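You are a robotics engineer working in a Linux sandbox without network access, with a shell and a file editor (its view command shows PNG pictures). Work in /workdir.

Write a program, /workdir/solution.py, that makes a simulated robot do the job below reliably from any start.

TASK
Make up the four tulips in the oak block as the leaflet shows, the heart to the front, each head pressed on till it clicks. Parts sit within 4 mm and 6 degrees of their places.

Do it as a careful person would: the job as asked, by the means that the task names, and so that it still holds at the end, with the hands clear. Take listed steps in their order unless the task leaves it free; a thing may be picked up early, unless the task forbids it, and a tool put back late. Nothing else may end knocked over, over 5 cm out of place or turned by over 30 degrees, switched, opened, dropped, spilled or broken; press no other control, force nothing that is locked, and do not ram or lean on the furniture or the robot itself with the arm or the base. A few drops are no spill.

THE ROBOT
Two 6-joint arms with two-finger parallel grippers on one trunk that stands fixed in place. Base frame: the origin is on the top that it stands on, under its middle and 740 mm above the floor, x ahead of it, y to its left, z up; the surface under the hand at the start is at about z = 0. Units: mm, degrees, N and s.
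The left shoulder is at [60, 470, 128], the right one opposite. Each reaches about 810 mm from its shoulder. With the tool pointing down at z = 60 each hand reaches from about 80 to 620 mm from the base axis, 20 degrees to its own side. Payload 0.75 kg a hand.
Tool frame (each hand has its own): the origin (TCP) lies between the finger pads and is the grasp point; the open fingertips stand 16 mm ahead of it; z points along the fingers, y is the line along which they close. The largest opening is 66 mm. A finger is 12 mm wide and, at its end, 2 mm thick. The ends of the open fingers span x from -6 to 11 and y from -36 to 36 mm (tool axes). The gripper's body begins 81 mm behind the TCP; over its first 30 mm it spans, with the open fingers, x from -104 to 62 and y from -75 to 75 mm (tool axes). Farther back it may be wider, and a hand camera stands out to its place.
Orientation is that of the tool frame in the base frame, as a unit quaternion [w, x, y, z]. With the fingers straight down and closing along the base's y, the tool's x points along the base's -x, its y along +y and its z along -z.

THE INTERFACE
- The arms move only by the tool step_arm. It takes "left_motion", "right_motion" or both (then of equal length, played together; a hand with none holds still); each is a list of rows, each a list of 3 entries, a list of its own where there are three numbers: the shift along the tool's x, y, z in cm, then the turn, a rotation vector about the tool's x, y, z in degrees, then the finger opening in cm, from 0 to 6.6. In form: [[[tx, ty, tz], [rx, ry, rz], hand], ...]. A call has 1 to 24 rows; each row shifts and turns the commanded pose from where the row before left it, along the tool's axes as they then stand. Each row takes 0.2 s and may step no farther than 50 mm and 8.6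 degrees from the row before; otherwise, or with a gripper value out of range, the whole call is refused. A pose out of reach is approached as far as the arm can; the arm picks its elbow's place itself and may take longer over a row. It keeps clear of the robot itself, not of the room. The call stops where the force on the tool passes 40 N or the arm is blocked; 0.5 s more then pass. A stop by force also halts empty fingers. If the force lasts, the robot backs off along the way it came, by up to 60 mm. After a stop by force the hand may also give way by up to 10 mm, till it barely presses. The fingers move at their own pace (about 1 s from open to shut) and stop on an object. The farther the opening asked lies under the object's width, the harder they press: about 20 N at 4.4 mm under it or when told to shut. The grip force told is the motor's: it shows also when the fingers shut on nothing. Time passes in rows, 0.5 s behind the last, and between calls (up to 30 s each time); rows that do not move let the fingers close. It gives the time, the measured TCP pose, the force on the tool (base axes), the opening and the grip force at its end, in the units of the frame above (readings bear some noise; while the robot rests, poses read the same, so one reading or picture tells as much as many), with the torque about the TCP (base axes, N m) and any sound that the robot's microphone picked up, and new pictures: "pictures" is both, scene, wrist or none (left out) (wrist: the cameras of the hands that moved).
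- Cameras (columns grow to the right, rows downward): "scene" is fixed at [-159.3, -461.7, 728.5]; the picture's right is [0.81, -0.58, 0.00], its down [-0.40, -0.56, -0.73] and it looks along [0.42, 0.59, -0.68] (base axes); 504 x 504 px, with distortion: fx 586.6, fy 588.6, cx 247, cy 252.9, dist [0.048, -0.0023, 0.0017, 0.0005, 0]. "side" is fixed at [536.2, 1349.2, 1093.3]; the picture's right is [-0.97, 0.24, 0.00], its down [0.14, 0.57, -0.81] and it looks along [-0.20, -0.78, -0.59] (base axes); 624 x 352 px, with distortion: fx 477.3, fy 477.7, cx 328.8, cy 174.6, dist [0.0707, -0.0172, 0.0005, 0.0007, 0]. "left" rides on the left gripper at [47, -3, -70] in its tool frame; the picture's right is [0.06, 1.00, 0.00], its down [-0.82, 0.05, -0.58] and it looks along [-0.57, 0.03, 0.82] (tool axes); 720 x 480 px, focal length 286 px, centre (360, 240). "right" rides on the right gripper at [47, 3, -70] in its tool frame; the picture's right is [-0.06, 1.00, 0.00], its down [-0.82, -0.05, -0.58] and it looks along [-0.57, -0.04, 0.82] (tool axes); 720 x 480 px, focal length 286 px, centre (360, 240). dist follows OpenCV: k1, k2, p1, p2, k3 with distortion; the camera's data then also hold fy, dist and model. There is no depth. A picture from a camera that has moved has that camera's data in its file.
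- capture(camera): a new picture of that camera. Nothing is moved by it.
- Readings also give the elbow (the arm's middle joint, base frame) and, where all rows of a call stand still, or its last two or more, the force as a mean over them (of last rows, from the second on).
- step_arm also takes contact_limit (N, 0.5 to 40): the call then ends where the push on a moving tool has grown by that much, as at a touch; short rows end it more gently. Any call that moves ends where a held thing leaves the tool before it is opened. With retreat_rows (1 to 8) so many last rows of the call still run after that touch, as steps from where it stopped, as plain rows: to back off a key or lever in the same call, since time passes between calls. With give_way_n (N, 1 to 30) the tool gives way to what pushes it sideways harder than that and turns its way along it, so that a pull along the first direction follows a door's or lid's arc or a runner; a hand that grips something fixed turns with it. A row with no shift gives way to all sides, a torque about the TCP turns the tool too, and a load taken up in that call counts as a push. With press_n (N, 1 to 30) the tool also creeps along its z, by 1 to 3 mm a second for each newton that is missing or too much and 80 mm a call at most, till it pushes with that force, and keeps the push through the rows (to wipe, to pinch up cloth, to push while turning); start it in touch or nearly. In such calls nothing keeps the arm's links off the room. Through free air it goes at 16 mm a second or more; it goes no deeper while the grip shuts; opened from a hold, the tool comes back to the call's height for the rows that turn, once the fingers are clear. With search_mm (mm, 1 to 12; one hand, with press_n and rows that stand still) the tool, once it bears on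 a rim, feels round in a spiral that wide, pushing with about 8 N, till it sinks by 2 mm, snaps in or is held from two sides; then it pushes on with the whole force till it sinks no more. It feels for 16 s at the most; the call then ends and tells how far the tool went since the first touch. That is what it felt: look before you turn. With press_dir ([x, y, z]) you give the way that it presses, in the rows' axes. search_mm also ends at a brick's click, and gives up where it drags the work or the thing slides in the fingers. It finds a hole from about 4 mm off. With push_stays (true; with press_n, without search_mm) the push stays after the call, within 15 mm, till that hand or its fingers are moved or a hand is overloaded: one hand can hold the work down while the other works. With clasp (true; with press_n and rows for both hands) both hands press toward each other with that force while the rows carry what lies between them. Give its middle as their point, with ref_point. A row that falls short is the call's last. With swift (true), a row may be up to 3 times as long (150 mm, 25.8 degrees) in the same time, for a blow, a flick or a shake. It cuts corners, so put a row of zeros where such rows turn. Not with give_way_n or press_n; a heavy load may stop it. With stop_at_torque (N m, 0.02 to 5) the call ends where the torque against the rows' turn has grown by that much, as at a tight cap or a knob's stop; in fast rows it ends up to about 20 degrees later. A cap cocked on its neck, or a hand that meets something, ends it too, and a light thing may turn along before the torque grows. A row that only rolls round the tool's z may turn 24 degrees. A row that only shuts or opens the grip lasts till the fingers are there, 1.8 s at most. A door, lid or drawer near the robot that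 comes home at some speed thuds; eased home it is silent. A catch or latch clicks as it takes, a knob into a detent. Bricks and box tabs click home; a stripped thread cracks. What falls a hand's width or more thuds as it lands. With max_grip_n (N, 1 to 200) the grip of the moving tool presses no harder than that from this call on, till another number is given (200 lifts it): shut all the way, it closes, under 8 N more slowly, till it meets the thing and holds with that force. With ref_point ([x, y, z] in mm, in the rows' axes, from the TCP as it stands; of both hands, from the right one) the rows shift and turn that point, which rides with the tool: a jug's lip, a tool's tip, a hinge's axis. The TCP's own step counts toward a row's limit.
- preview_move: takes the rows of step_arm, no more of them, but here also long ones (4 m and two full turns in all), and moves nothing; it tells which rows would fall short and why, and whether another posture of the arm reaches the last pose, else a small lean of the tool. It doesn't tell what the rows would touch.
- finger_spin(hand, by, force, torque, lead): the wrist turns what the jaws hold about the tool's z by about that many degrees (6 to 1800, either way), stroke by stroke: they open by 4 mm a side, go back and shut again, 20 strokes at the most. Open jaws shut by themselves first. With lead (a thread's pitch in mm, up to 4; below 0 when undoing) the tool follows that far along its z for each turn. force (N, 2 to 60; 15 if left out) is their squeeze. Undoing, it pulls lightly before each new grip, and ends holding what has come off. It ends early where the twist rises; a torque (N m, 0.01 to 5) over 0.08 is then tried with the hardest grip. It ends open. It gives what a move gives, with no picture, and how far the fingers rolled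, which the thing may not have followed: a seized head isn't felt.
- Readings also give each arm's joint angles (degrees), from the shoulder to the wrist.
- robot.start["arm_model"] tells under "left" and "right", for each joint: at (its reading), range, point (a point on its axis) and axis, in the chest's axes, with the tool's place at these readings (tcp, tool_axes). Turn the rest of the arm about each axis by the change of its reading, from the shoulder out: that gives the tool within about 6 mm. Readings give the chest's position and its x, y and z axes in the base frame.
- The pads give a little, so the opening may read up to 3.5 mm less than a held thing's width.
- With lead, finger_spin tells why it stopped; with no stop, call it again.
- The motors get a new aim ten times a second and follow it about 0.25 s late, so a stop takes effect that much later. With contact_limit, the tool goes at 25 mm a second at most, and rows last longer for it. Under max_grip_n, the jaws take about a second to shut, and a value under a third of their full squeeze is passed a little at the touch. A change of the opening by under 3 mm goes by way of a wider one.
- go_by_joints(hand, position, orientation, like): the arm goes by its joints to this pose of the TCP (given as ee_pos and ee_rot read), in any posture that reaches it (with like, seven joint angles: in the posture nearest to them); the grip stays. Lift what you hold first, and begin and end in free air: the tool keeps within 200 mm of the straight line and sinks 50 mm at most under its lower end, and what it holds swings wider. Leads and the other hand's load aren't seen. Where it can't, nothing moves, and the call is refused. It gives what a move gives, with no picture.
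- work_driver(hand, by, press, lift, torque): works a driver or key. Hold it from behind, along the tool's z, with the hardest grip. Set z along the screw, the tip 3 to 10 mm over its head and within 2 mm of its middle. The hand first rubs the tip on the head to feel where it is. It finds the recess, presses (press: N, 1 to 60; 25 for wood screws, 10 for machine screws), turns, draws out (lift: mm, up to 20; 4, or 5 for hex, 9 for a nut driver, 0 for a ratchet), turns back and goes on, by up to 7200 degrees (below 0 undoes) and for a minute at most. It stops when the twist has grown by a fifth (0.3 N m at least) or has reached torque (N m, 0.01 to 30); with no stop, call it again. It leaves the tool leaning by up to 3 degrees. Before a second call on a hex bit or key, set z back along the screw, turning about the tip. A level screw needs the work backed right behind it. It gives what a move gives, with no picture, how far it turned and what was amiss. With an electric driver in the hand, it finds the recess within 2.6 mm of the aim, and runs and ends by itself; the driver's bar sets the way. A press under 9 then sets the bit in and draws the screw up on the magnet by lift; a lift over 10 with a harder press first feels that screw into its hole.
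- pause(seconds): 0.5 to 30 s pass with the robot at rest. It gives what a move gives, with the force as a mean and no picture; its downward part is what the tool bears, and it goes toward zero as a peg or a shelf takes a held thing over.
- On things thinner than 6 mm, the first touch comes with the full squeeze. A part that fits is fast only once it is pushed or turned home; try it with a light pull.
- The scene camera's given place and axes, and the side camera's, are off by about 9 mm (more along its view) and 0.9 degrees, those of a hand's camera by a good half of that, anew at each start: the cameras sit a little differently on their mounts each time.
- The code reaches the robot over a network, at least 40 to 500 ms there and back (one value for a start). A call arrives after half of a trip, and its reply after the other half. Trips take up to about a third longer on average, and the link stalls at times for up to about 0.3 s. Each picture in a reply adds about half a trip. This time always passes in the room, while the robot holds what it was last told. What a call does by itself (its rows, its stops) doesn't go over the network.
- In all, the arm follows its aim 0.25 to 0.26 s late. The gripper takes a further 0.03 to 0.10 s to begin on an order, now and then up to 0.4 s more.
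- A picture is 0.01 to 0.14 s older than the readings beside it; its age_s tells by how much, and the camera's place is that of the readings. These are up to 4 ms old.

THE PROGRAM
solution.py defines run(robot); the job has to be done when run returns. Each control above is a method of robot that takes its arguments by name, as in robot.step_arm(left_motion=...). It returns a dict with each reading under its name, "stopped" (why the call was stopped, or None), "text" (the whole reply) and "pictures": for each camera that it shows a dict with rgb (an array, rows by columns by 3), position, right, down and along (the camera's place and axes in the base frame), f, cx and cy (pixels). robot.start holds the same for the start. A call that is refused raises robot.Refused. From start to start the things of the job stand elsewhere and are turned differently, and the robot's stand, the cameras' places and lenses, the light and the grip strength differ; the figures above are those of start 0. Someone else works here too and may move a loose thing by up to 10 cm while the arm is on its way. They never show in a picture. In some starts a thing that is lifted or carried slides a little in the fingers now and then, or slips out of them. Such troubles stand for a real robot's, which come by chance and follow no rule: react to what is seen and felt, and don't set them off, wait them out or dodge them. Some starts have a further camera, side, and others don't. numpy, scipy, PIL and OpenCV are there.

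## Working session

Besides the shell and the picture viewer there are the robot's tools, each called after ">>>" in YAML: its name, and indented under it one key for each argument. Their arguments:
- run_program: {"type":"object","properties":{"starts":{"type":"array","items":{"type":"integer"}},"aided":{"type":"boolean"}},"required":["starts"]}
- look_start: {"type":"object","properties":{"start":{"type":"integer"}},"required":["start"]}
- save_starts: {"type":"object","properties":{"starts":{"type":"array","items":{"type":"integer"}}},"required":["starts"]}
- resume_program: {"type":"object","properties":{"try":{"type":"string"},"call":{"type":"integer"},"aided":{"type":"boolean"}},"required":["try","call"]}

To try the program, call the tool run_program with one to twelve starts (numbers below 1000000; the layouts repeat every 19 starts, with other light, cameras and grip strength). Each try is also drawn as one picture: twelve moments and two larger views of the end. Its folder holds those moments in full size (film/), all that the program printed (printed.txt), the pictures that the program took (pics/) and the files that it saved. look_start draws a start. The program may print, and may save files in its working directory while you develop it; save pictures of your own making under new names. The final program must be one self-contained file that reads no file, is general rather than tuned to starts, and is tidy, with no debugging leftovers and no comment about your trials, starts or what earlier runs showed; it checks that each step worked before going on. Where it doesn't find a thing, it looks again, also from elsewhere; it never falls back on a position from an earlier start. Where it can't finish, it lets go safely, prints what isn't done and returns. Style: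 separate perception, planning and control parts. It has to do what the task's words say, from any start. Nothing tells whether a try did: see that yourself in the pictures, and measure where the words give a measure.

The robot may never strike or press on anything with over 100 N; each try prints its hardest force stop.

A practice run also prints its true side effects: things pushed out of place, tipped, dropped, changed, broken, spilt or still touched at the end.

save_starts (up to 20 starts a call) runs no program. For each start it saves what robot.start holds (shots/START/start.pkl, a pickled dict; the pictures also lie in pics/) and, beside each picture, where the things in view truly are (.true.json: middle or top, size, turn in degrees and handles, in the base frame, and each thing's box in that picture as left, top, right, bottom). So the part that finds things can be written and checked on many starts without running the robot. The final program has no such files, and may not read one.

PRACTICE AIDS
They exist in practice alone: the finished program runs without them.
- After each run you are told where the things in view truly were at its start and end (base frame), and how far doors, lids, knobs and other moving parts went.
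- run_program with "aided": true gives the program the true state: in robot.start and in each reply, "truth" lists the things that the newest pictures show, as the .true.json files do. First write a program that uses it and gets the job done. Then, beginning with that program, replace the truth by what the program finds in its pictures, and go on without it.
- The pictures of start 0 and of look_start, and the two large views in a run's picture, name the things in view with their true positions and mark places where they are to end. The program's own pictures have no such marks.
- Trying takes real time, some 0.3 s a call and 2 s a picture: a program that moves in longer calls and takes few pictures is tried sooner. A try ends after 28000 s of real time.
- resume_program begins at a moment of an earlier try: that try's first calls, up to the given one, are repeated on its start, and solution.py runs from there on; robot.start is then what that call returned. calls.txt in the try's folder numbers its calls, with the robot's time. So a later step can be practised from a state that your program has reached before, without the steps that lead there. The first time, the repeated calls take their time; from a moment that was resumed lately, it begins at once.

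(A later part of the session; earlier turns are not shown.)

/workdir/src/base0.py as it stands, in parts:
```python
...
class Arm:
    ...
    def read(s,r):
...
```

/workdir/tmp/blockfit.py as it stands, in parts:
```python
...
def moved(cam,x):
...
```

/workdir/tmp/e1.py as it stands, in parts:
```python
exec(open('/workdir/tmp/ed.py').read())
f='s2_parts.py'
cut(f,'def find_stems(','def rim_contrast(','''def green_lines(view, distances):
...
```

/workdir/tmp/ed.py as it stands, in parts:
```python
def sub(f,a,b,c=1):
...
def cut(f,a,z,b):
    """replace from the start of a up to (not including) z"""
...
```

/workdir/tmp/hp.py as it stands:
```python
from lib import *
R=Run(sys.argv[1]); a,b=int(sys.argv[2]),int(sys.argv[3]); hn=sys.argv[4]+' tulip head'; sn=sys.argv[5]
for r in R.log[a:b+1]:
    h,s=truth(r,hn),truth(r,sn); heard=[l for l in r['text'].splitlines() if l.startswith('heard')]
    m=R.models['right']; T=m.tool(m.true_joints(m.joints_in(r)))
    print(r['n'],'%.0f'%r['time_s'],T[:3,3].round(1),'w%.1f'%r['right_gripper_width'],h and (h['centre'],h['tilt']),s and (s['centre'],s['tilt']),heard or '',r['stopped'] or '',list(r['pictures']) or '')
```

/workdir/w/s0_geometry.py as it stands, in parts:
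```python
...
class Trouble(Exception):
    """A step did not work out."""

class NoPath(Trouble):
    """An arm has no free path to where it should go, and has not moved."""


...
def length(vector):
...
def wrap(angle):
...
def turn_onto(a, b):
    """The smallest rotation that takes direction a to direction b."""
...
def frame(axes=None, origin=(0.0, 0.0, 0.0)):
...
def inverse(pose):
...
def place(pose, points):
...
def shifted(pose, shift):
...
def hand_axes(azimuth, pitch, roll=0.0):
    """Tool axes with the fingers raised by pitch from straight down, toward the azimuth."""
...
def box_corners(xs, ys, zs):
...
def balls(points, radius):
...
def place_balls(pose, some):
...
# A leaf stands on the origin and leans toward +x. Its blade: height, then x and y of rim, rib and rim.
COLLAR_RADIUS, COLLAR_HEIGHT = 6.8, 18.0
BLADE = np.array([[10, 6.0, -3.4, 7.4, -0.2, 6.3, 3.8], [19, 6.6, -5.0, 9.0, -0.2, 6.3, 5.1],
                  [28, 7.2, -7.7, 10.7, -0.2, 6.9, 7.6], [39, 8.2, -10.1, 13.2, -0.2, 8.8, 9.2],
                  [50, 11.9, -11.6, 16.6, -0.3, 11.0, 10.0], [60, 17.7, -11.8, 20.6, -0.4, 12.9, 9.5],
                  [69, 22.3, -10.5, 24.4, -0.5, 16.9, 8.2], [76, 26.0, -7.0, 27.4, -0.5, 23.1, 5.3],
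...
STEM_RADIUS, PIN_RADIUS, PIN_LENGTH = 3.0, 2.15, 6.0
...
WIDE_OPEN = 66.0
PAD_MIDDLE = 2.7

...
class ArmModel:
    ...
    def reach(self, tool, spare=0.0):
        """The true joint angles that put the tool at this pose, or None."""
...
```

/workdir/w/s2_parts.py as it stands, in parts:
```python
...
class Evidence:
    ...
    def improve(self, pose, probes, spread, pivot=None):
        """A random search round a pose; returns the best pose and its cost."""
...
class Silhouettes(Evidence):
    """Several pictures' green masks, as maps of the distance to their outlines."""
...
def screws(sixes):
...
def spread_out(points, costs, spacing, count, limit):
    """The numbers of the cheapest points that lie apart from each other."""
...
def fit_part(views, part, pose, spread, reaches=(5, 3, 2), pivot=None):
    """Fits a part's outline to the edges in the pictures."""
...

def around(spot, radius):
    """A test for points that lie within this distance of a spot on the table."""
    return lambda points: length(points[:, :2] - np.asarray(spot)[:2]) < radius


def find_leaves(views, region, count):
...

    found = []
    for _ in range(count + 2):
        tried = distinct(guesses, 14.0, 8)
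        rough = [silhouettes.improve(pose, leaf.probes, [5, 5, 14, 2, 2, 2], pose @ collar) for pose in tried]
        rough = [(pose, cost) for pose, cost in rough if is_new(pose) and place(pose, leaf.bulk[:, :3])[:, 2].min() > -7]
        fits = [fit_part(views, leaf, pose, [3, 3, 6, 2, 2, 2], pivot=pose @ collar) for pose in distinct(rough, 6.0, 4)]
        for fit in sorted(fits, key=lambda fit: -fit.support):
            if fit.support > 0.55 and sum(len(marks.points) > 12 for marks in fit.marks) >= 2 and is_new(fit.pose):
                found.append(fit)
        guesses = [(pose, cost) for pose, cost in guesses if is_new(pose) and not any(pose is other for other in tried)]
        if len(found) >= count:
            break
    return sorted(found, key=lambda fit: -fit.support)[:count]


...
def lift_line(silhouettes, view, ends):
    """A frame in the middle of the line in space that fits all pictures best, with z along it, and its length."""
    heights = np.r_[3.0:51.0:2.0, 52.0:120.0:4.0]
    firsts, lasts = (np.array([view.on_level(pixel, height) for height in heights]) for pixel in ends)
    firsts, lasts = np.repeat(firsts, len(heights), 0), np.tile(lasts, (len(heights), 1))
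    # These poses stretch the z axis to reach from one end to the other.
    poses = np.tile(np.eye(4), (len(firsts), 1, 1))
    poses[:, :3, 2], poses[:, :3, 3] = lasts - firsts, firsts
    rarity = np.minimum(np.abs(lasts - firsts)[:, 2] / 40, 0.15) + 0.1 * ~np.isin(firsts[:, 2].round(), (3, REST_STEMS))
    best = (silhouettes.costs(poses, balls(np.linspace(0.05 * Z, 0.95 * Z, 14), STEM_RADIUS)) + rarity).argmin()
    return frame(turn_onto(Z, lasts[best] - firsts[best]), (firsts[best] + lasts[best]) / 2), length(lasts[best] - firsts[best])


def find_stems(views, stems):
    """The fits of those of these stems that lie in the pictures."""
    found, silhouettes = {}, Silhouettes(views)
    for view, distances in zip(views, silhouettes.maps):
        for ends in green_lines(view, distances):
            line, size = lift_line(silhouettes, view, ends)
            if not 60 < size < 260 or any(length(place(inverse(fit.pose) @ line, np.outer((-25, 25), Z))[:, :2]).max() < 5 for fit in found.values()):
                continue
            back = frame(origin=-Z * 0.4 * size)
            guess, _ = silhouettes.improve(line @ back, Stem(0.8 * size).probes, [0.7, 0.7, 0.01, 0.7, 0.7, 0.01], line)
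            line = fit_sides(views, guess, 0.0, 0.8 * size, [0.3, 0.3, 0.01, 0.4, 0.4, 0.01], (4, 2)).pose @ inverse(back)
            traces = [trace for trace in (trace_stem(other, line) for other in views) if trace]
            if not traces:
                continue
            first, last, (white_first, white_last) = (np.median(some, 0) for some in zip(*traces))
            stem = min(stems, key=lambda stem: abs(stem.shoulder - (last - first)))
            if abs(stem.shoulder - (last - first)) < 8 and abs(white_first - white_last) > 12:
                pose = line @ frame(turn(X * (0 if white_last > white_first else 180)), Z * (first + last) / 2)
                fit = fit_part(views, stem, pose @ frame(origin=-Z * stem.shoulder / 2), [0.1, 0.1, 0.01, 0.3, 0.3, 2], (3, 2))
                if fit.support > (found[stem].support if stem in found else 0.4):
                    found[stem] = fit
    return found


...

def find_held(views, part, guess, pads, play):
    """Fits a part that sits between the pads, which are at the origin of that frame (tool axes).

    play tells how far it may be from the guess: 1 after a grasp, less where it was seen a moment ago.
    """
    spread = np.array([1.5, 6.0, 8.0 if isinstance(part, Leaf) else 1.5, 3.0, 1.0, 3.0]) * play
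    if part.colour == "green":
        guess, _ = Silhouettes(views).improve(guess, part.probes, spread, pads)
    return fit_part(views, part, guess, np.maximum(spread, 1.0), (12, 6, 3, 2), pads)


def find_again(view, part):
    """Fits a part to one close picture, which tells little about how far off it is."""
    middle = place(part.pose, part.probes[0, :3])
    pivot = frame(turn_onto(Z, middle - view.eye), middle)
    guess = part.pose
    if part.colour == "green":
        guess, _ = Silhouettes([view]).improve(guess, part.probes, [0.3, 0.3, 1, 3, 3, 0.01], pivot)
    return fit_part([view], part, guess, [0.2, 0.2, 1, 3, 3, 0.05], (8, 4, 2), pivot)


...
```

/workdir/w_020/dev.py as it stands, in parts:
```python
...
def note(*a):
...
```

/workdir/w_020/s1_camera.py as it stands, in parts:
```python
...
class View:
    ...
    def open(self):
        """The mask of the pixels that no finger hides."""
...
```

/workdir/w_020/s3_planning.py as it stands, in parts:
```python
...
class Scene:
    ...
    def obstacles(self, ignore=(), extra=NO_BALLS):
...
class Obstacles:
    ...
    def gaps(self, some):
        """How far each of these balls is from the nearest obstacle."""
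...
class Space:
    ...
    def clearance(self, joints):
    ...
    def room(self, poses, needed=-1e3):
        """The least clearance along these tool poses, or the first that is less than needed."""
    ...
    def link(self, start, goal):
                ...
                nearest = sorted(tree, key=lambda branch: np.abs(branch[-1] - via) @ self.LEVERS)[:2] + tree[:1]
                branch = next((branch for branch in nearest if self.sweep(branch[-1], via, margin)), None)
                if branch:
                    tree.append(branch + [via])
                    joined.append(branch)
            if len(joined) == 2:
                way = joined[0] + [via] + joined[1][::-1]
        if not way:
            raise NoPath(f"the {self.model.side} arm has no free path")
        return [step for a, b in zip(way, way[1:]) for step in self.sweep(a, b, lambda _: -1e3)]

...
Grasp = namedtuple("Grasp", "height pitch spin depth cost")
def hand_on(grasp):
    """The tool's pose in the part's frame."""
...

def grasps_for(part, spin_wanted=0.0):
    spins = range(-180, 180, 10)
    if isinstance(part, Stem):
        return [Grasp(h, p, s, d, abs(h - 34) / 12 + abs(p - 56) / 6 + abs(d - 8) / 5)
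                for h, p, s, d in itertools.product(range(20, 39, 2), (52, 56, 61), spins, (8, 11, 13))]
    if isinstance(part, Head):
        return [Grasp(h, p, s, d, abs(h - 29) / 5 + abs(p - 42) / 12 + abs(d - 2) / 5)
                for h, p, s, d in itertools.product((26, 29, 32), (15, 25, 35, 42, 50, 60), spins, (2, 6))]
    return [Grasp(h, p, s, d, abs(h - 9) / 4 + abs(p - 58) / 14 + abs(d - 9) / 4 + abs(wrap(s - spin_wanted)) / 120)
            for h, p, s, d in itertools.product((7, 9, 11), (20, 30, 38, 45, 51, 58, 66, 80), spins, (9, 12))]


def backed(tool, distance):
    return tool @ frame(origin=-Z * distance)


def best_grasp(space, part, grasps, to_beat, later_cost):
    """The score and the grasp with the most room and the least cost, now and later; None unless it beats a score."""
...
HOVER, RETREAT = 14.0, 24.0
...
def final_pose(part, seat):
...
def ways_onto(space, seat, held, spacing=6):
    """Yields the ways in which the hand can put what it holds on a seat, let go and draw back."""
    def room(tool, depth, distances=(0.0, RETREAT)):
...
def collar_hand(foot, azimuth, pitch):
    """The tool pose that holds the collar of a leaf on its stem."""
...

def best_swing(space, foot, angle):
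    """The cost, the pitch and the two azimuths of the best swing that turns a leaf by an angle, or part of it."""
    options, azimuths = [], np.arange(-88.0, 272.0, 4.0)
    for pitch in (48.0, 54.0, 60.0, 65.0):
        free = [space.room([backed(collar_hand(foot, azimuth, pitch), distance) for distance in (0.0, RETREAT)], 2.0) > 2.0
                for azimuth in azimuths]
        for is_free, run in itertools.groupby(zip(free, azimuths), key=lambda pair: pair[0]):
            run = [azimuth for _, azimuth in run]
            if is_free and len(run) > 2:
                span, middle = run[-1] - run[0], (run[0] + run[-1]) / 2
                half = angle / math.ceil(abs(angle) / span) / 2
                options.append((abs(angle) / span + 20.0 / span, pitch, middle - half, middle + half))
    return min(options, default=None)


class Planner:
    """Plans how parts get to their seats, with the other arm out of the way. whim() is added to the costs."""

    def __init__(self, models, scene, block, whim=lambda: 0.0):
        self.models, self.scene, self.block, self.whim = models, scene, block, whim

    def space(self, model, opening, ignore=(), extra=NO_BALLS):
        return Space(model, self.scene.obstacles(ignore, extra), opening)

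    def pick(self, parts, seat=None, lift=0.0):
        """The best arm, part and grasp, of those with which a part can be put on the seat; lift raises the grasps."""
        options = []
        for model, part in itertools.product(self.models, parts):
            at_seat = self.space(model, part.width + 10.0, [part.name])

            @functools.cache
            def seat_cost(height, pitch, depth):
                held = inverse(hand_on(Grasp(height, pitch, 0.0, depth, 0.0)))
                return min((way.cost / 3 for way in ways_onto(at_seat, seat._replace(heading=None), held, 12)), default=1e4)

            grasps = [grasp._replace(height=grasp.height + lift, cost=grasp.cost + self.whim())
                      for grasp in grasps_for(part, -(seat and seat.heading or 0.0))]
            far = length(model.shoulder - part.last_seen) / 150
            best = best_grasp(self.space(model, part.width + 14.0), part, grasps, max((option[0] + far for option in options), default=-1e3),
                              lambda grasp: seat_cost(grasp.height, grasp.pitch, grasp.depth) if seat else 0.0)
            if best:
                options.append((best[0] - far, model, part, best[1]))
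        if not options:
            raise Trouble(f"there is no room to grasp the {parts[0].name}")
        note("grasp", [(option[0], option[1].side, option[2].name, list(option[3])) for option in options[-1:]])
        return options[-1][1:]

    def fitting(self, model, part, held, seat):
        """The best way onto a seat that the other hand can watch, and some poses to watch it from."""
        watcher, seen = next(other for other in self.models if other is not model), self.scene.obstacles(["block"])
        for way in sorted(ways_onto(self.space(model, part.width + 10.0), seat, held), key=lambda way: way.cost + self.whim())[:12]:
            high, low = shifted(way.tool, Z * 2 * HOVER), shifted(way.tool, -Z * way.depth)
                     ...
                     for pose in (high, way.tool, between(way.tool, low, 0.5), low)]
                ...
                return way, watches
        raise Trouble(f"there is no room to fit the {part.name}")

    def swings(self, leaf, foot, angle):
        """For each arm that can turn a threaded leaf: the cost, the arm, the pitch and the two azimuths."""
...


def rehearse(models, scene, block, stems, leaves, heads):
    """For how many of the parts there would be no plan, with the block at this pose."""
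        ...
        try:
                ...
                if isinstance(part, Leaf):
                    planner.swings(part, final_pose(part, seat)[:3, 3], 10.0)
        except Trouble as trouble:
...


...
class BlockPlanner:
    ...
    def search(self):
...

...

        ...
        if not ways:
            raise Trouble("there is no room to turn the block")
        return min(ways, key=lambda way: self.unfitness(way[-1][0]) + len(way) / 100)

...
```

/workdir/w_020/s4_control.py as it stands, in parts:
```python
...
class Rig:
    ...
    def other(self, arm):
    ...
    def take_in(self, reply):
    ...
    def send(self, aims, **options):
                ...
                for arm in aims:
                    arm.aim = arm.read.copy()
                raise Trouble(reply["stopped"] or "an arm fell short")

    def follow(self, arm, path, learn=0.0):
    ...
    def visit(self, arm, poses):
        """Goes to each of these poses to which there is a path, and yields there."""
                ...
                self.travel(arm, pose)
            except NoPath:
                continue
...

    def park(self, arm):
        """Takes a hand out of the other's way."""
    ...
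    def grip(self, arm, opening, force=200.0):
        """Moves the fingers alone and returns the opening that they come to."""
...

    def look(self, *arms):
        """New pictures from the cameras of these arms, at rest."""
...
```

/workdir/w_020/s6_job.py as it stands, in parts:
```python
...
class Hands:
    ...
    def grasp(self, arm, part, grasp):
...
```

```bash
cd /workdir/tmp; grep -v settle ../runs/020_start23/notes.txt | awk '$1>=560 && $1<=700' | cut -c1-150 | sed 's/ z\[.*//' | head -70; python3 hp.py 020_start23 580 615 pink 'short stem' | cut -c1-170
```

```text
564 t1606 watch -28.00 57.00 [ 73.37 -13.66 131.23 -70.62  39.25  94.45]
566 t1610 held 0.68 [0.35 0.37 1.71] [ 0.08 -0.17 -0.34]
566 t1610 off [ 3.44 -3.34 19.68] 1.53 T[357.7  99.4 174.6]
571 t1620 held 0.68 [-0.11 -0.15  0.1 ] [-0.07  0.99 -0.26]
571 t1620 off [-0.49  0.08 11.83] 0.44 T[357.6  99.3 174.3]
573 t1623 held 0.66 [ 0.02 -0.1  -0.54] [-0.31  0.07  0.13]
573 t1623 off [-0.11 -0.25  4.44] 1.40 T[357.6  99.1 174.6]
574 t1626 lower 0.00 [ 0.31 -0.02  2.7 ] [2.6 5.9 2.7]
575 t1630 rubbed 0.00 [-0.31  0.76  2.16] [-1.1  0.3 -0.7]
576 t1632 lower 1.50 [0.24 0.77 0.61] [ -8.6 -13.2  -5.6]
577 t1634 lower 3.00 [0.56 1.19 0.31] [4.1 7.5 4.9]
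578 t1638 rubbed 3.00 [1.5  0.88 1.84] [-1.1 -2.8 -1.1]
578 t1638 seated -1.84 0
582 t1644 held 0.70 [0.05 0.17 0.37] [ 0.68 -0.17 -0.42]
582 t1644 off [1.01 1.74 1.27] 0.72 T[357.6  99.2 174.6]
587 t1654 held 0.70 [ 0.02 -0.02 -0.46] [-0.36  1.89  0.62]
587 t1654 off [-0.53 -1.08  0.73] 1.94 T[357.8  99.  175. ]
592 t1664 held 0.72 [0.17 0.18 0.07] [ 0.37 -0.94  0.09]
592 t1664 off [-0.5  -0.4  -0.66] 1.51 T[358.1  99.3 179.2]
593 t1667 lower 0.00 [0.21 0.24 0.21] [4.1 6.1 0.2]
594 t1669 lower 1.50 [-0.55  0.29 -2.69] [ 2.1  3.9 -1.3]
595 t1671 lower 3.00 [-0.57 -0.34 -3.49] [-0.3  0.4 -2.3]
596 t1672 press 2.50 [ 0.03  0.05 -1.86] [4.4 7.5 2.2] 0
597 t1674 press 5.00 [-1.51 -1.28 -2.69] [-3.1 -4.  -1.6] 0
598 t1675 press 7.50 [ 0.91 -1.4  -3.09] [1.5 1.1 2.4] 0
599 t1676 press 10.00 [-0.99 -1.33 -4.37] [1.2 1.7 3.4] 0
600 t1678 press 12.50 [-1.18 -1.27 -4.79] [4.  5.1 8.1] 0
600 t1678 seated 8.29 0
604 t1689 watch -12.00 57.00 [ 81.68  -2.61 119.51 -65.77  59.6  104.14]
606 t1692 unseen None
607 t1694 unseen None
609 t1706 watch -68.00 57.00 [ 35.02 -10.34 128.53  72.08  28.67 -89.23]
611 t1709 unseen None
612 t1710 unseen None
613 t1713 SETBACK press_head [0] the pink head would not go on
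613 t1713 way 1.78 76.54 9.00 [ 58.33  32.21  57.58  16.56  49.2  -23.81]
618 t1730 watch -28.00 57.00 [ 73.37 -13.66 131.23 -70.62  39.25  94.45]
620 t1734 unseen None
621 t1735 unseen None
622 t1740 watch -12.00 57.00 [ 81.68  -2.61 119.51 -65.77  59.6  104.14]
624 t1743 unseen None
625 t1745 unseen None
627 t1756 watch -68.00 57.00 [ 35.02 -10.34 128.53  72.08  28.67 -89.23]
629 t1759 unseen None
630 t1761 unseen None
631 t1764 SETBACK press_head [0] the pink head would not go on
631 t1764 way 1.78 76.54 9.00 [ 58.33  32.21  57.58  16.56  49.2  -23.81]
636 t1780 watch -28.00 57.00 [ 73.37 -13.66 131.23 -70.62  39.25  94.45]
638 t1784 unseen None
639 t1786 unseen None
640 t1791 watch -12.00 57.00 [ 81.68  -2.61 119.51 -65.77  59.6  104.14]
642 t1794 unseen None
643 t1795 unseen None
645 t1807 watch -68.00 57.00 [ 35.02 -10.34 128.53  72.08  28.67 -89.23]
647 t1810 unseen None
648 t1812 unseen None
649 t1815 SETBACK press_head [0] the pink head would not go on
671 t1886 found pink head T[ 313.7 -186.4   23.4]
671 t1886 grasp [[-0.70, right, pink head, [32.00, 50, -90, 6, 2.19]]]
675 t1898 again 0.88 1.63 T[ 314.5 -184.9   24. ]
679 t1907 gripped 31.40 [1.71 0.47 1.06]
681 t1912 way 0.00 78.00 9.00 [ 57.31  28.48  66.06  24.87  40.07 -33.18]
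686 t1933 watch -28.00 57.00 [ 68.93  -9.3  127.46 -71.76  35.35  93.28]
688 t1937 unseen None
689 t1938 unseen None
690 t1944 watch -12.00 73.00 [ 86.3   -1.36 123.93 -83.36  67.95 118.91]
692 t1948 unseen None
693 t1949 unseen None
695 t1957 watch -44.00 47.00 [ 54.94 -13.1  123.21 -19.44  24.66  25.29]
697 t1960 unseen None
580 1640 [359.6 101.3 210.8] w31.3 ([357.0, 105.0, 204.0], 2) ([355.0, 103.0, 93.0], 0)   ['right', 'left']
581 1643 [358.6 100.9 209.1] w31.3 ([356.0, 104.0, 203.0], 3) ([355.0, 103.0, 93.0], 0)   
582 1644 [358.6 101.1 209.6] w31.3 ([356.0, 104.0, 203.0], 3) ([355.0, 103.0, 93.0], 0)   ['right', 'left']
583 1646 [358.4 100.9 208. ] w31.3 ([356.0, 104.0, 202.0], 3) ([355.0, 103.0, 92.0], 0)   
584 1649 [358.3  99.7 209.8] w31.3 ([355.0, 103.0, 204.0], 2) ([355.0, 102.0, 93.0], 0)   
585 1651 [358.   99.5 209.8] w31.3 ([355.0, 103.0, 203.0], 2) ([355.0, 103.0, 93.0], 0)   
586 1653 [357.9  99.  209. ] w31.3 ([355.0, 102.0, 203.0], 2) ([355.0, 103.0, 93.0], 0)   
587 1654 [357.8  98.9 209. ] w31.3 ([355.0, 102.0, 203.0], 2) ([355.0, 103.0, 93.0], 0)   ['right', 'left']
588 1657 [357.2  98.7 208.4] w31.3 ([354.0, 102.0, 202.0], 3) ([355.0, 104.0, 93.0], 0)   
589 1659 [357.2  99.1 209.7] w31.3 ([355.0, 103.0, 203.0], 4) ([355.0, 103.0, 95.0], 1)   
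590 1661 [357.9  98.3 211.1] w31.3 ([355.0, 102.0, 205.0], 4) ([356.0, 103.0, 96.0], 0)   
591 1663 [357.5  98.6 211.9] w31.3 ([355.0, 102.0, 206.0], 4) ([355.0, 104.0, 97.0], 0)   
592 1664 [357.5  98.6 212.1] w31.3 ([355.0, 102.0, 206.0], 4) ([355.0, 104.0, 97.0], 0)   ['right', 'left']
593 1667 [358.3  99.  213. ] w31.3 ([356.0, 103.0, 207.0], 4) ([356.0, 104.0, 98.0], 1)   
594 1669 [357.6  99.  210. ] w31.3 ([355.0, 103.0, 204.0], 4) ([356.0, 104.0, 95.0], 1)   
595 1671 [357.6  98.5 209.3] w31.3 ([355.0, 102.0, 203.0], 4) ([355.0, 104.0, 94.0], 1)   
596 1672 [357.6  98.5 207.4] w31.3 ([355.0, 102.0, 201.0], 4) ([355.0, 103.0, 92.0], 1)   
597 1674 [356.4  97.4 206.6] w31.3 ([354.0, 101.0, 200.0], 3) ([355.0, 103.0, 92.0], 0)   
598 1675 [358.5  97.3 206.2] w31.3 ([356.0, 101.0, 200.0], 4) ([356.0, 103.0, 92.0], 0)   
599 1676 [356.8  97.4 204.9] w31.3 ([354.0, 101.0, 199.0], 4) ([355.0, 103.0, 92.0], 0)   
600 1678 [356.7  97.4 204.5] w31.3 ([354.0, 101.0, 198.0], 3) ([355.0, 103.0, 92.0], 0)   
601 1679 [355.5  97.9 205. ] w31.3 ([353.0, 101.0, 199.0], 3) ([354.0, 103.0, 93.0], 1)   
602 1680 [355.6  97.7 205.4] w31.3 ([353.0, 102.0, 199.0], 4) ([354.0, 103.0, 93.0], 1)   ['right', 'left']
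603 1684 [357.8  99.5 230.3] w31.3 ([355.0, 103.0, 224.0], 3) ([356.0, 104.0, 118.0], 0)   
604 1689 [357.9  99.  229.3] w31.3 ([355.0, 103.0, 223.0], 3) ([356.0, 104.0, 117.0], 0)   
605 1691 [357.9  97.  226.1] w31.3 ([356.0, 100.0, 220.0], 2) ([356.0, 102.0, 114.0], 1)   
606 1692 [358.   97.  226.3] w31.3 ([356.0, 100.0, 220.0], 2) ([356.0, 102.0, 114.0], 1)   ['right', 'left']
607 1694 [358.1  97.1 226.6] w31.3 ([356.0, 100.0, 220.0], 2) ([356.0, 102.0, 114.0], 1)   ['right', 'left']
608 1700 [358.3  97.1 226.9] w31.3 ([356.0, 101.0, 221.0], 2) ([356.0, 102.0, 114.0], 1)   
609 1706 [358.2  97.1 226.8] w31.3 ([356.0, 101.0, 220.0], 2) ([356.0, 102.0, 114.0], 1)   
610 1708 [360.2  98.3 221.3] w31.3 ([358.0, 102.0, 215.0], 2) ([357.0, 103.0, 109.0], 1)   
611 1709 [360.3  98.1 221.4] w31.3 ([358.0, 102.0, 215.0], 2) ([357.0, 103.0, 109.0], 1)   ['right', 'left']
612 1710 [360.2  98.1 221.7] w31.3 ([358.0, 102.0, 215.0], 2) ([357.0, 103.0, 109.0], 1)   ['right', 'left']
613 1713 [360.7  98.3 233.1] w31.3 ([358.0, 102.0, 227.0], 2) ([357.0, 103.0, 121.0], 1)   
614 1719 [360.5  98.1 233.4] w31.3 ([358.0, 102.0, 227.0], 2) ([357.0, 103.0, 121.0], 1)   
615 1720 [360.5  98.1 233.5] w31.3 ([358.0, 102.0, 227.0], 2) ([357.0, 103.0, 121.0], 1)   
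```

```bash
cd /workdir; cat > tmp/e2.py <<'EOF'
exec(open('/workdir/tmp/ed.py').read())
# ---------------- perception
f='s2_parts.py'
sub(f,'np.minimum(np.abs(lasts - firsts)[:, 2] / 40, 0.15)','np.minimum(np.abs(lasts - firsts)[:, 2] / 40, 0.35)')
sub(f,'''                if fit.support > (found[stem].support if stem in found else 0.4):
                    found[stem] = fit
    return found
''','''                if fit.support > (found[stem].support if stem in found else 0.4) and seen_twice(fit):
                    found[stem] = fit
    return found


def on_the_table(stem, pose):
    """Sets a stem that was seen about level with the table down on it."""
    ends = place(pose, [Z * 0.0, Z * stem.shoulder])
    if ends[:, 2].max() > STEM_RADIUS + 4.0:
        return pose
    return frame(turn_onto(pose[:3, 2], pose[:3, 2] * (1, 1, 0)) @ pose[:3, :3], (*ends[0, :2], STEM_RADIUS))
''')
sub(f,'''def around(spot, radius):''','''def seen_twice(fit):
    return sum(len(marks.points) > 12 for marks in fit.marks) >= 2


def around(spot, radius):''')
sub(f,'fit.support > 0.55 and sum(len(marks.points) > 12 for marks in fit.marks) >= 2 and','fit.support > 0.55 and seen_twice(fit) and')
cut(f,'def find_held(','def find_again(','''def find_held(views, part, guess, pads, play):
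    """Fits a part that sits between the pads, which are at the origin of that frame (tool axes).

    play tells how far it may be from the guess: 1 after a grasp, less where it was seen a moment ago.
    """
    if isinstance(part, Head):
        return fit_part(views, part, guess, np.array([0.7, 1.5, 0.7, 2.5, 1.0, 2.5]) * play, (12, 6, 3, 2), pads)
    silhouettes, spread = Silhouettes(views), np.array([1.5, 6.0, 8.0 if isinstance(part, Leaf) else 1.5, 3.0, 1.0, 3.0])
    pose, cost = silhouettes.improve(guess, part.probes, spread * play, pads)
    # A part that has slipped may have swung far round between the pads.
    slips = np.insert(box_corners(range(-180, 180, 4), range(-9, 10, 3), range(-9, 10, 3)), [0, 1, 2], 0.0, axis=1)
    poses = pads @ screws(slips) @ inverse(pads) @ guess
    swung, swung_cost = silhouettes.improve(poses[silhouettes.costs(poses, part.probes).argmin()], part.probes, spread, pads)
    return fit_part(views, part, swung if swung_cost < cost - 0.15 else pose, np.maximum(spread * play, 1.0), (12, 6, 3, 2), pads)


''')
# ---------------- planning
f='s3_planning.py'
cut(f,'def grasps_for(','def backed(','''def off_flats(angle):
    """How far a hand that heads at this angle from a leaf is from closing on two flats of its collar."""
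    return abs(angle % COLLAR_FLATS - COLLAR_FLATS / 2)


def grasps_for(part, spin_wanted=0.0):
    """Grasps with which a part may be put on its seat."""
    spins = np.arange(-180.0, 180.0, 7.5)
    if isinstance(part, Stem):
        ways = list(itertools.product((52, 56, 61), (8, 11, 13))) + list(itertools.product((56, 61, 66), [FINGER_TIPS]))
        return [Grasp(h, p, s, d, abs(h - 34) / 12 + abs(p - 56) / 6 + abs(d - 8) / 5)
                for h, (p, d), s in itertools.product(range(20, 39, 2), ways, spins)]
    if isinstance(part, Head):
        return [Grasp(h, p, s, d, abs(h - 29) / 5 + abs(p - 42) / 12 + abs(d - 2) / 5)
                for h, p, s, d in itertools.product((26, 29, 32), (15, 25, 35, 42, 50, 60, 70, 80), spins, (2, 6, 10))]
    return [Grasp(h, p, s, d, abs(h - 9) / 4 + abs(p - 58) / 14 + abs(d - 9) / 4 + abs(wrap(s - spin_wanted)) / 120 + off_flats(s) / 25)
            for h, p, s, d in itertools.product((7, 9, 11), (20, 30, 38, 45, 51, 58, 66, 73, 80), spins, (9, 12))]


def loose_grasps_for(part):
    """Grasps of any kind, with which a part can at least be taken out of a tight place."""
    if isinstance(part, Stem):
        heights, depths = np.arange(15.0, part.shoulder - 10.0, 15.0), (11, FINGER_TIPS)
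    else:
        heights, depths = ((23, 29, 35), (4, 9, 13)) if isinstance(part, Head) else ((6, 9, 12), (10, 13))
    middle = np.mean(heights)
    return [Grasp(h, p, s, d, abs(h / middle - 1.0) * 2 + d / 5)
            for h, p, s, d in itertools.product(heights, range(0, 181, 15), np.arange(-180.0, 180.0, 11.25), depths)]


''')
cut(f,'def best_swing(','class Planner:','''def strokes_within(low, high, direction, angle):
    """The hand's first and last azimuth in each of the strokes that turn a leaf from a direction by an angle.

    Fingers that close on the collar's flats bring the leaf into line with them, so strokes begin there if they can.
    """
    strokes, (start, end) = [], (low, high) if angle > 0 else (high, low)
    while not strokes or abs(angle) > 0.1:
        flats = [azimuth for azimuth in direction + COLLAR_FLATS * np.arange(-15.5, 16.0) if low <= azimuth <= high]
        first = max(flats, key=lambda flat: min(abs(end - flat), abs(angle)) - 0.01 * abs(flat - (low + high) / 2), default=start)
        if abs(end - first) < min(abs(angle) - 0.1, (high - low) / 4):
            first = start
        step = math.copysign(min(abs(angle), abs(end - first)), angle)
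        strokes.append((first, first + step))
        direction, angle = direction + step, angle - step
    return strokes


def best_swing(space, foot, direction, angle):
    """The cost, the pitch and the strokes of the best way to turn a leaf from a direction by an angle."""
    options, azimuths = [], np.arange(-88.0, 272.0, 4.0)
    for pitch in (48.0, 54.0, 60.0, 65.0):
        free = [space.room([backed(collar_hand(foot, azimuth, pitch), distance) for distance in (0.0, RETREAT)], 2.0) > 2.0
                for azimuth in azimuths]
        for is_free, run in itertools.groupby(zip(free, azimuths), key=lambda pair: pair[0]):
            run = [azimuth for _, azimuth in run]
            if is_free and len(run) > 2:
                strokes = strokes_within(run[0], run[-1], direction, angle)
                unsure = off_flats(strokes[-1][1] - direction - angle) > 1.0
                straight = max(0.0, 50.0 - min(space.model.reach(collar_hand(foot, azimuth, pitch))[2] for azimuth in (run[0], run[-1])))
                options.append((len(strokes) / 2 + 3.0 * unsure + 20.0 / (run[-1] - run[0]) + straight / 20, pitch, strokes))
    return min(options, default=None)


''')
cut(f,'    def pick(self, parts','    def fitting(','''    def pick(self, parts, seat=None, grasps=None):
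        """The best arm, part and grasp, of those with which a part can be put on the seat."""
        options, grasps = [], grasps or grasps_for(parts[0], -(seat and seat.heading or 0.0))
        for model, part in itertools.product(self.models, parts):
            at_seat = self.space(model, part.width + 10.0, [part.name])

            @functools.cache
            def seat_cost(height, pitch, depth):
                held = inverse(hand_on(Grasp(height, pitch, 0.0, depth, 0.0)))
                return min((way.cost / 3 for way in ways_onto(at_seat, seat._replace(heading=None), held, 12)), default=1e4)

            far = length(model.shoulder - part.last_seen) / 150
            best = best_grasp(self.space(model, part.width + 14.0), part, [grasp._replace(cost=grasp.cost + self.whim()) for grasp in grasps],
                              max((option[0] + far for option in options), default=-1e3),
                              lambda grasp: seat_cost(grasp.height, grasp.pitch, grasp.depth) if seat else 0.0)
            if best:
                options.append((best[0] - far, model, part, best[1]))
        if not options:
            raise NoRoom(f"there is no room to grasp the {parts[0].name}")
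        note("grasp", [(option[0], option[1].side, option[2].name, list(option[3])) for option in options[-1:]])
        return options[-1][1:]

    def laying(self, model, part, held):
        """The tool pose that has a held part as low as can be over a clear place on the table."""
        space, things = self.space(model, part.width + 10.0), self.scene.obstacles(["table"])
        spots = box_corners(range(170, 431, 20), range(-200, 201, 20), [15.0])
        costs = length(spots - (260.0, -60.0 * model.mirror, 15.0)) / 6 - np.minimum(things.gaps(balls(spots, 0.0)), 90.0)
        options = []
        for k, azimuth, pitch in itertools.product(spread_out(spots, costs, 40.0, 10, 1e3), range(-180, 180, 20), range(-45, 61, 15)):
            tool = frame(hand_axes(azimuth, pitch))
            bulk, hand = place_balls(tool @ held, part.bulk), place_balls(tool, space.hand.balls)
            lift = max((bulk[:, 3] - bulk[:, 2]).max(), (hand[:, 3] - hand[:, 2]).max() + 2.5)
            shift = np.r_[spots[k, :2] - bulk[:, :2].mean(0), lift]
            gap = things.gaps(bulk + np.r_[shift, 0.0]).min()
            if gap > 8.0:
                options.append((bulk[:, 2].mean() + lift + (costs[k] - min(gap, 50.0)) / 4 + abs(pitch) / 15 + self.whim(), shifted(tool, shift)))
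        for _, tool in sorted(options, key=lambda option: option[0]):
            if space.room([tool, backed(tool, RETREAT), shifted(tool, Z * 45)], 1.0) > 1.0:
                return tool
        raise NoRoom(f"there is no room to put the {part.name} down")

''')
sub(f,'raise Trouble(f"there is no room to fit the','raise NoRoom(f"there is no room to fit the')
cut(f,'    def swings(self','def rehearse(','''    def swings(self, leaf, foot, direction, angle):
        """For each arm that can turn a threaded leaf: the cost, the arm, the pitch and the strokes."""
        options = [(best_swing(self.space(model, leaf.width + 11.0, [leaf.name]), foot, direction, angle), model) for model in self.models]
        if not any(best for best, _ in options):
            raise NoRoom(f"there is no room to turn the {leaf.name}")
        return [(best[0] + self.whim(), model, *best[1:]) for best, model in options if best]


''')
sub(f,'planner.swings(part, final_pose(part, seat)[:3, 3], 10.0)','planner.swings(part, final_pose(part, seat)[:3, 3], seat.heading, 0.0)')
sub(f,'raise NoPath(f"the {self.model.side} arm has no free path")','raise NoRoom(f"the {self.model.side} arm has no free path")')
sub(f,'raise Trouble("there is no room to turn the block")','raise NoRoom("there is no room to turn the block")')
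f='s0_geometry.py'
sub(f,'''class NoPath(Trouble):
    """An arm has no free path to where it should go, and has not moved."""''','''class NoRoom(Trouble):
    """No move could be planned, so none was made."""''')
sub(f,'''COLLAR_RADIUS, COLLAR_HEIGHT = 6.8, 18.0
''','''COLLAR_RADIUS, COLLAR_HEIGHT = 6.8, 18.0
# The collar has eight flats, with a corner under the blade.
COLLAR_FLATS = 45.0
''')
sub(f,'PAD_MIDDLE = 2.7','PAD_MIDDLE, FINGER_TIPS = 2.7, 16.0')
# ---------------- control
f='s4_control.py'
sub(f,'except NoPath:','except NoRoom:')
sub(f,'''                    arm.aim = arm.read.copy()
                raise''','''                    arm.aim = arm.read.copy()
                self.take_in(self.robot.pause(seconds=1.5))
                raise''')
sub(f,'''    def look(self, *arms):''','''    def prepare(self, arm, opening=WIDE_OPEN, force=200.0):
        """Gets an empty hand ready for work: the other one out of its way, its fingers set where they have room to move."""
        self.park(self.other(arm))
        spaces = [self.space(arm, width) for width in np.linspace(arm.width, opening, 4)]
        if opening != arm.opening and min(space.clearance(arm.joints) for space in spaces) < 8.0:
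            poses = (shifted(backed(arm.tool, back), Z * up) for up in (30, 60, 100, 150) for back in (0, 40))
            if not any(True for _ in self.visit(arm, itertools.islice(
                    (pose for pose in poses if min(space.room([pose]) for space in spaces) > 15.0), 1))):
                self.park(arm)
        self.grip(arm, opening, force)

    def look(self, *arms):''')
EOF
python3 tmp/e2.py && grep -n "WIDE_OPEN\|rig.park\|rig.grip" w/s5_job.py w/s6_job.py
```

```text
w/s5_job.py:32:        self.rig.park(self.rig.other(arm))
w/s5_job.py:33:        self.rig.grip(arm, WIDE_OPEN)
w/s5_job.py:56:                rig.park(rig.other(arm))
w/s5_job.py:172:        poses = {arm: close_views(rig.space(arm, WIDE_OPEN, other=NO_BALLS), target, pitches, seen, self.block[:3, 0], count)
w/s5_job.py:175:            rig.park(rig.other(arm))
w/s5_job.py:176:            rig.grip(arm, WIDE_OPEN)
w/s6_job.py:22:        rig.park(rig.other(arm))
w/s6_job.py:23:        rig.grip(arm, part.width + 14.0)
w/s6_job.py:37:        width = rig.grip(arm, 0.0, 20.0)
w/s6_job.py:65:        self.rig.grip(arm, part.width + 10.0)
w/s6_job.py:73:        self.rig.park(self.rig.other(arm))
w/s6_job.py:88:        rig.park(rig.other(arm))
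w/s6_job.py:89:        rig.grip(rig.other(arm), WIDE_OPEN)
w/s6_job.py:197:        rig.park(rig.other(arm))
w/s6_job.py:198:        rig.grip(arm, leaf.width + 11.0)
w/s6_job.py:206:                note("collar", rig.grip(arm, 0.0, 10.0))
w/s6_job.py:209:                rig.grip(arm, leaf.width + 11.0)
w/s6_job.py:211:            rig.grip(arm, leaf.width + 11.0)
w/s6_job.py:229:        rig.park(rig.right)
w/s6_job.py:232:            rig.grip(arm, 0.0, 10.0)
w/s6_job.py:313:            rig.park(rig.left)
w/s6_job.py:314:            rig.grip(rig.right, WIDE_OPEN)
w/s6_job.py:462:            for move in [self.hands.put_back] * arm.holds + [self.rig.park]:
```

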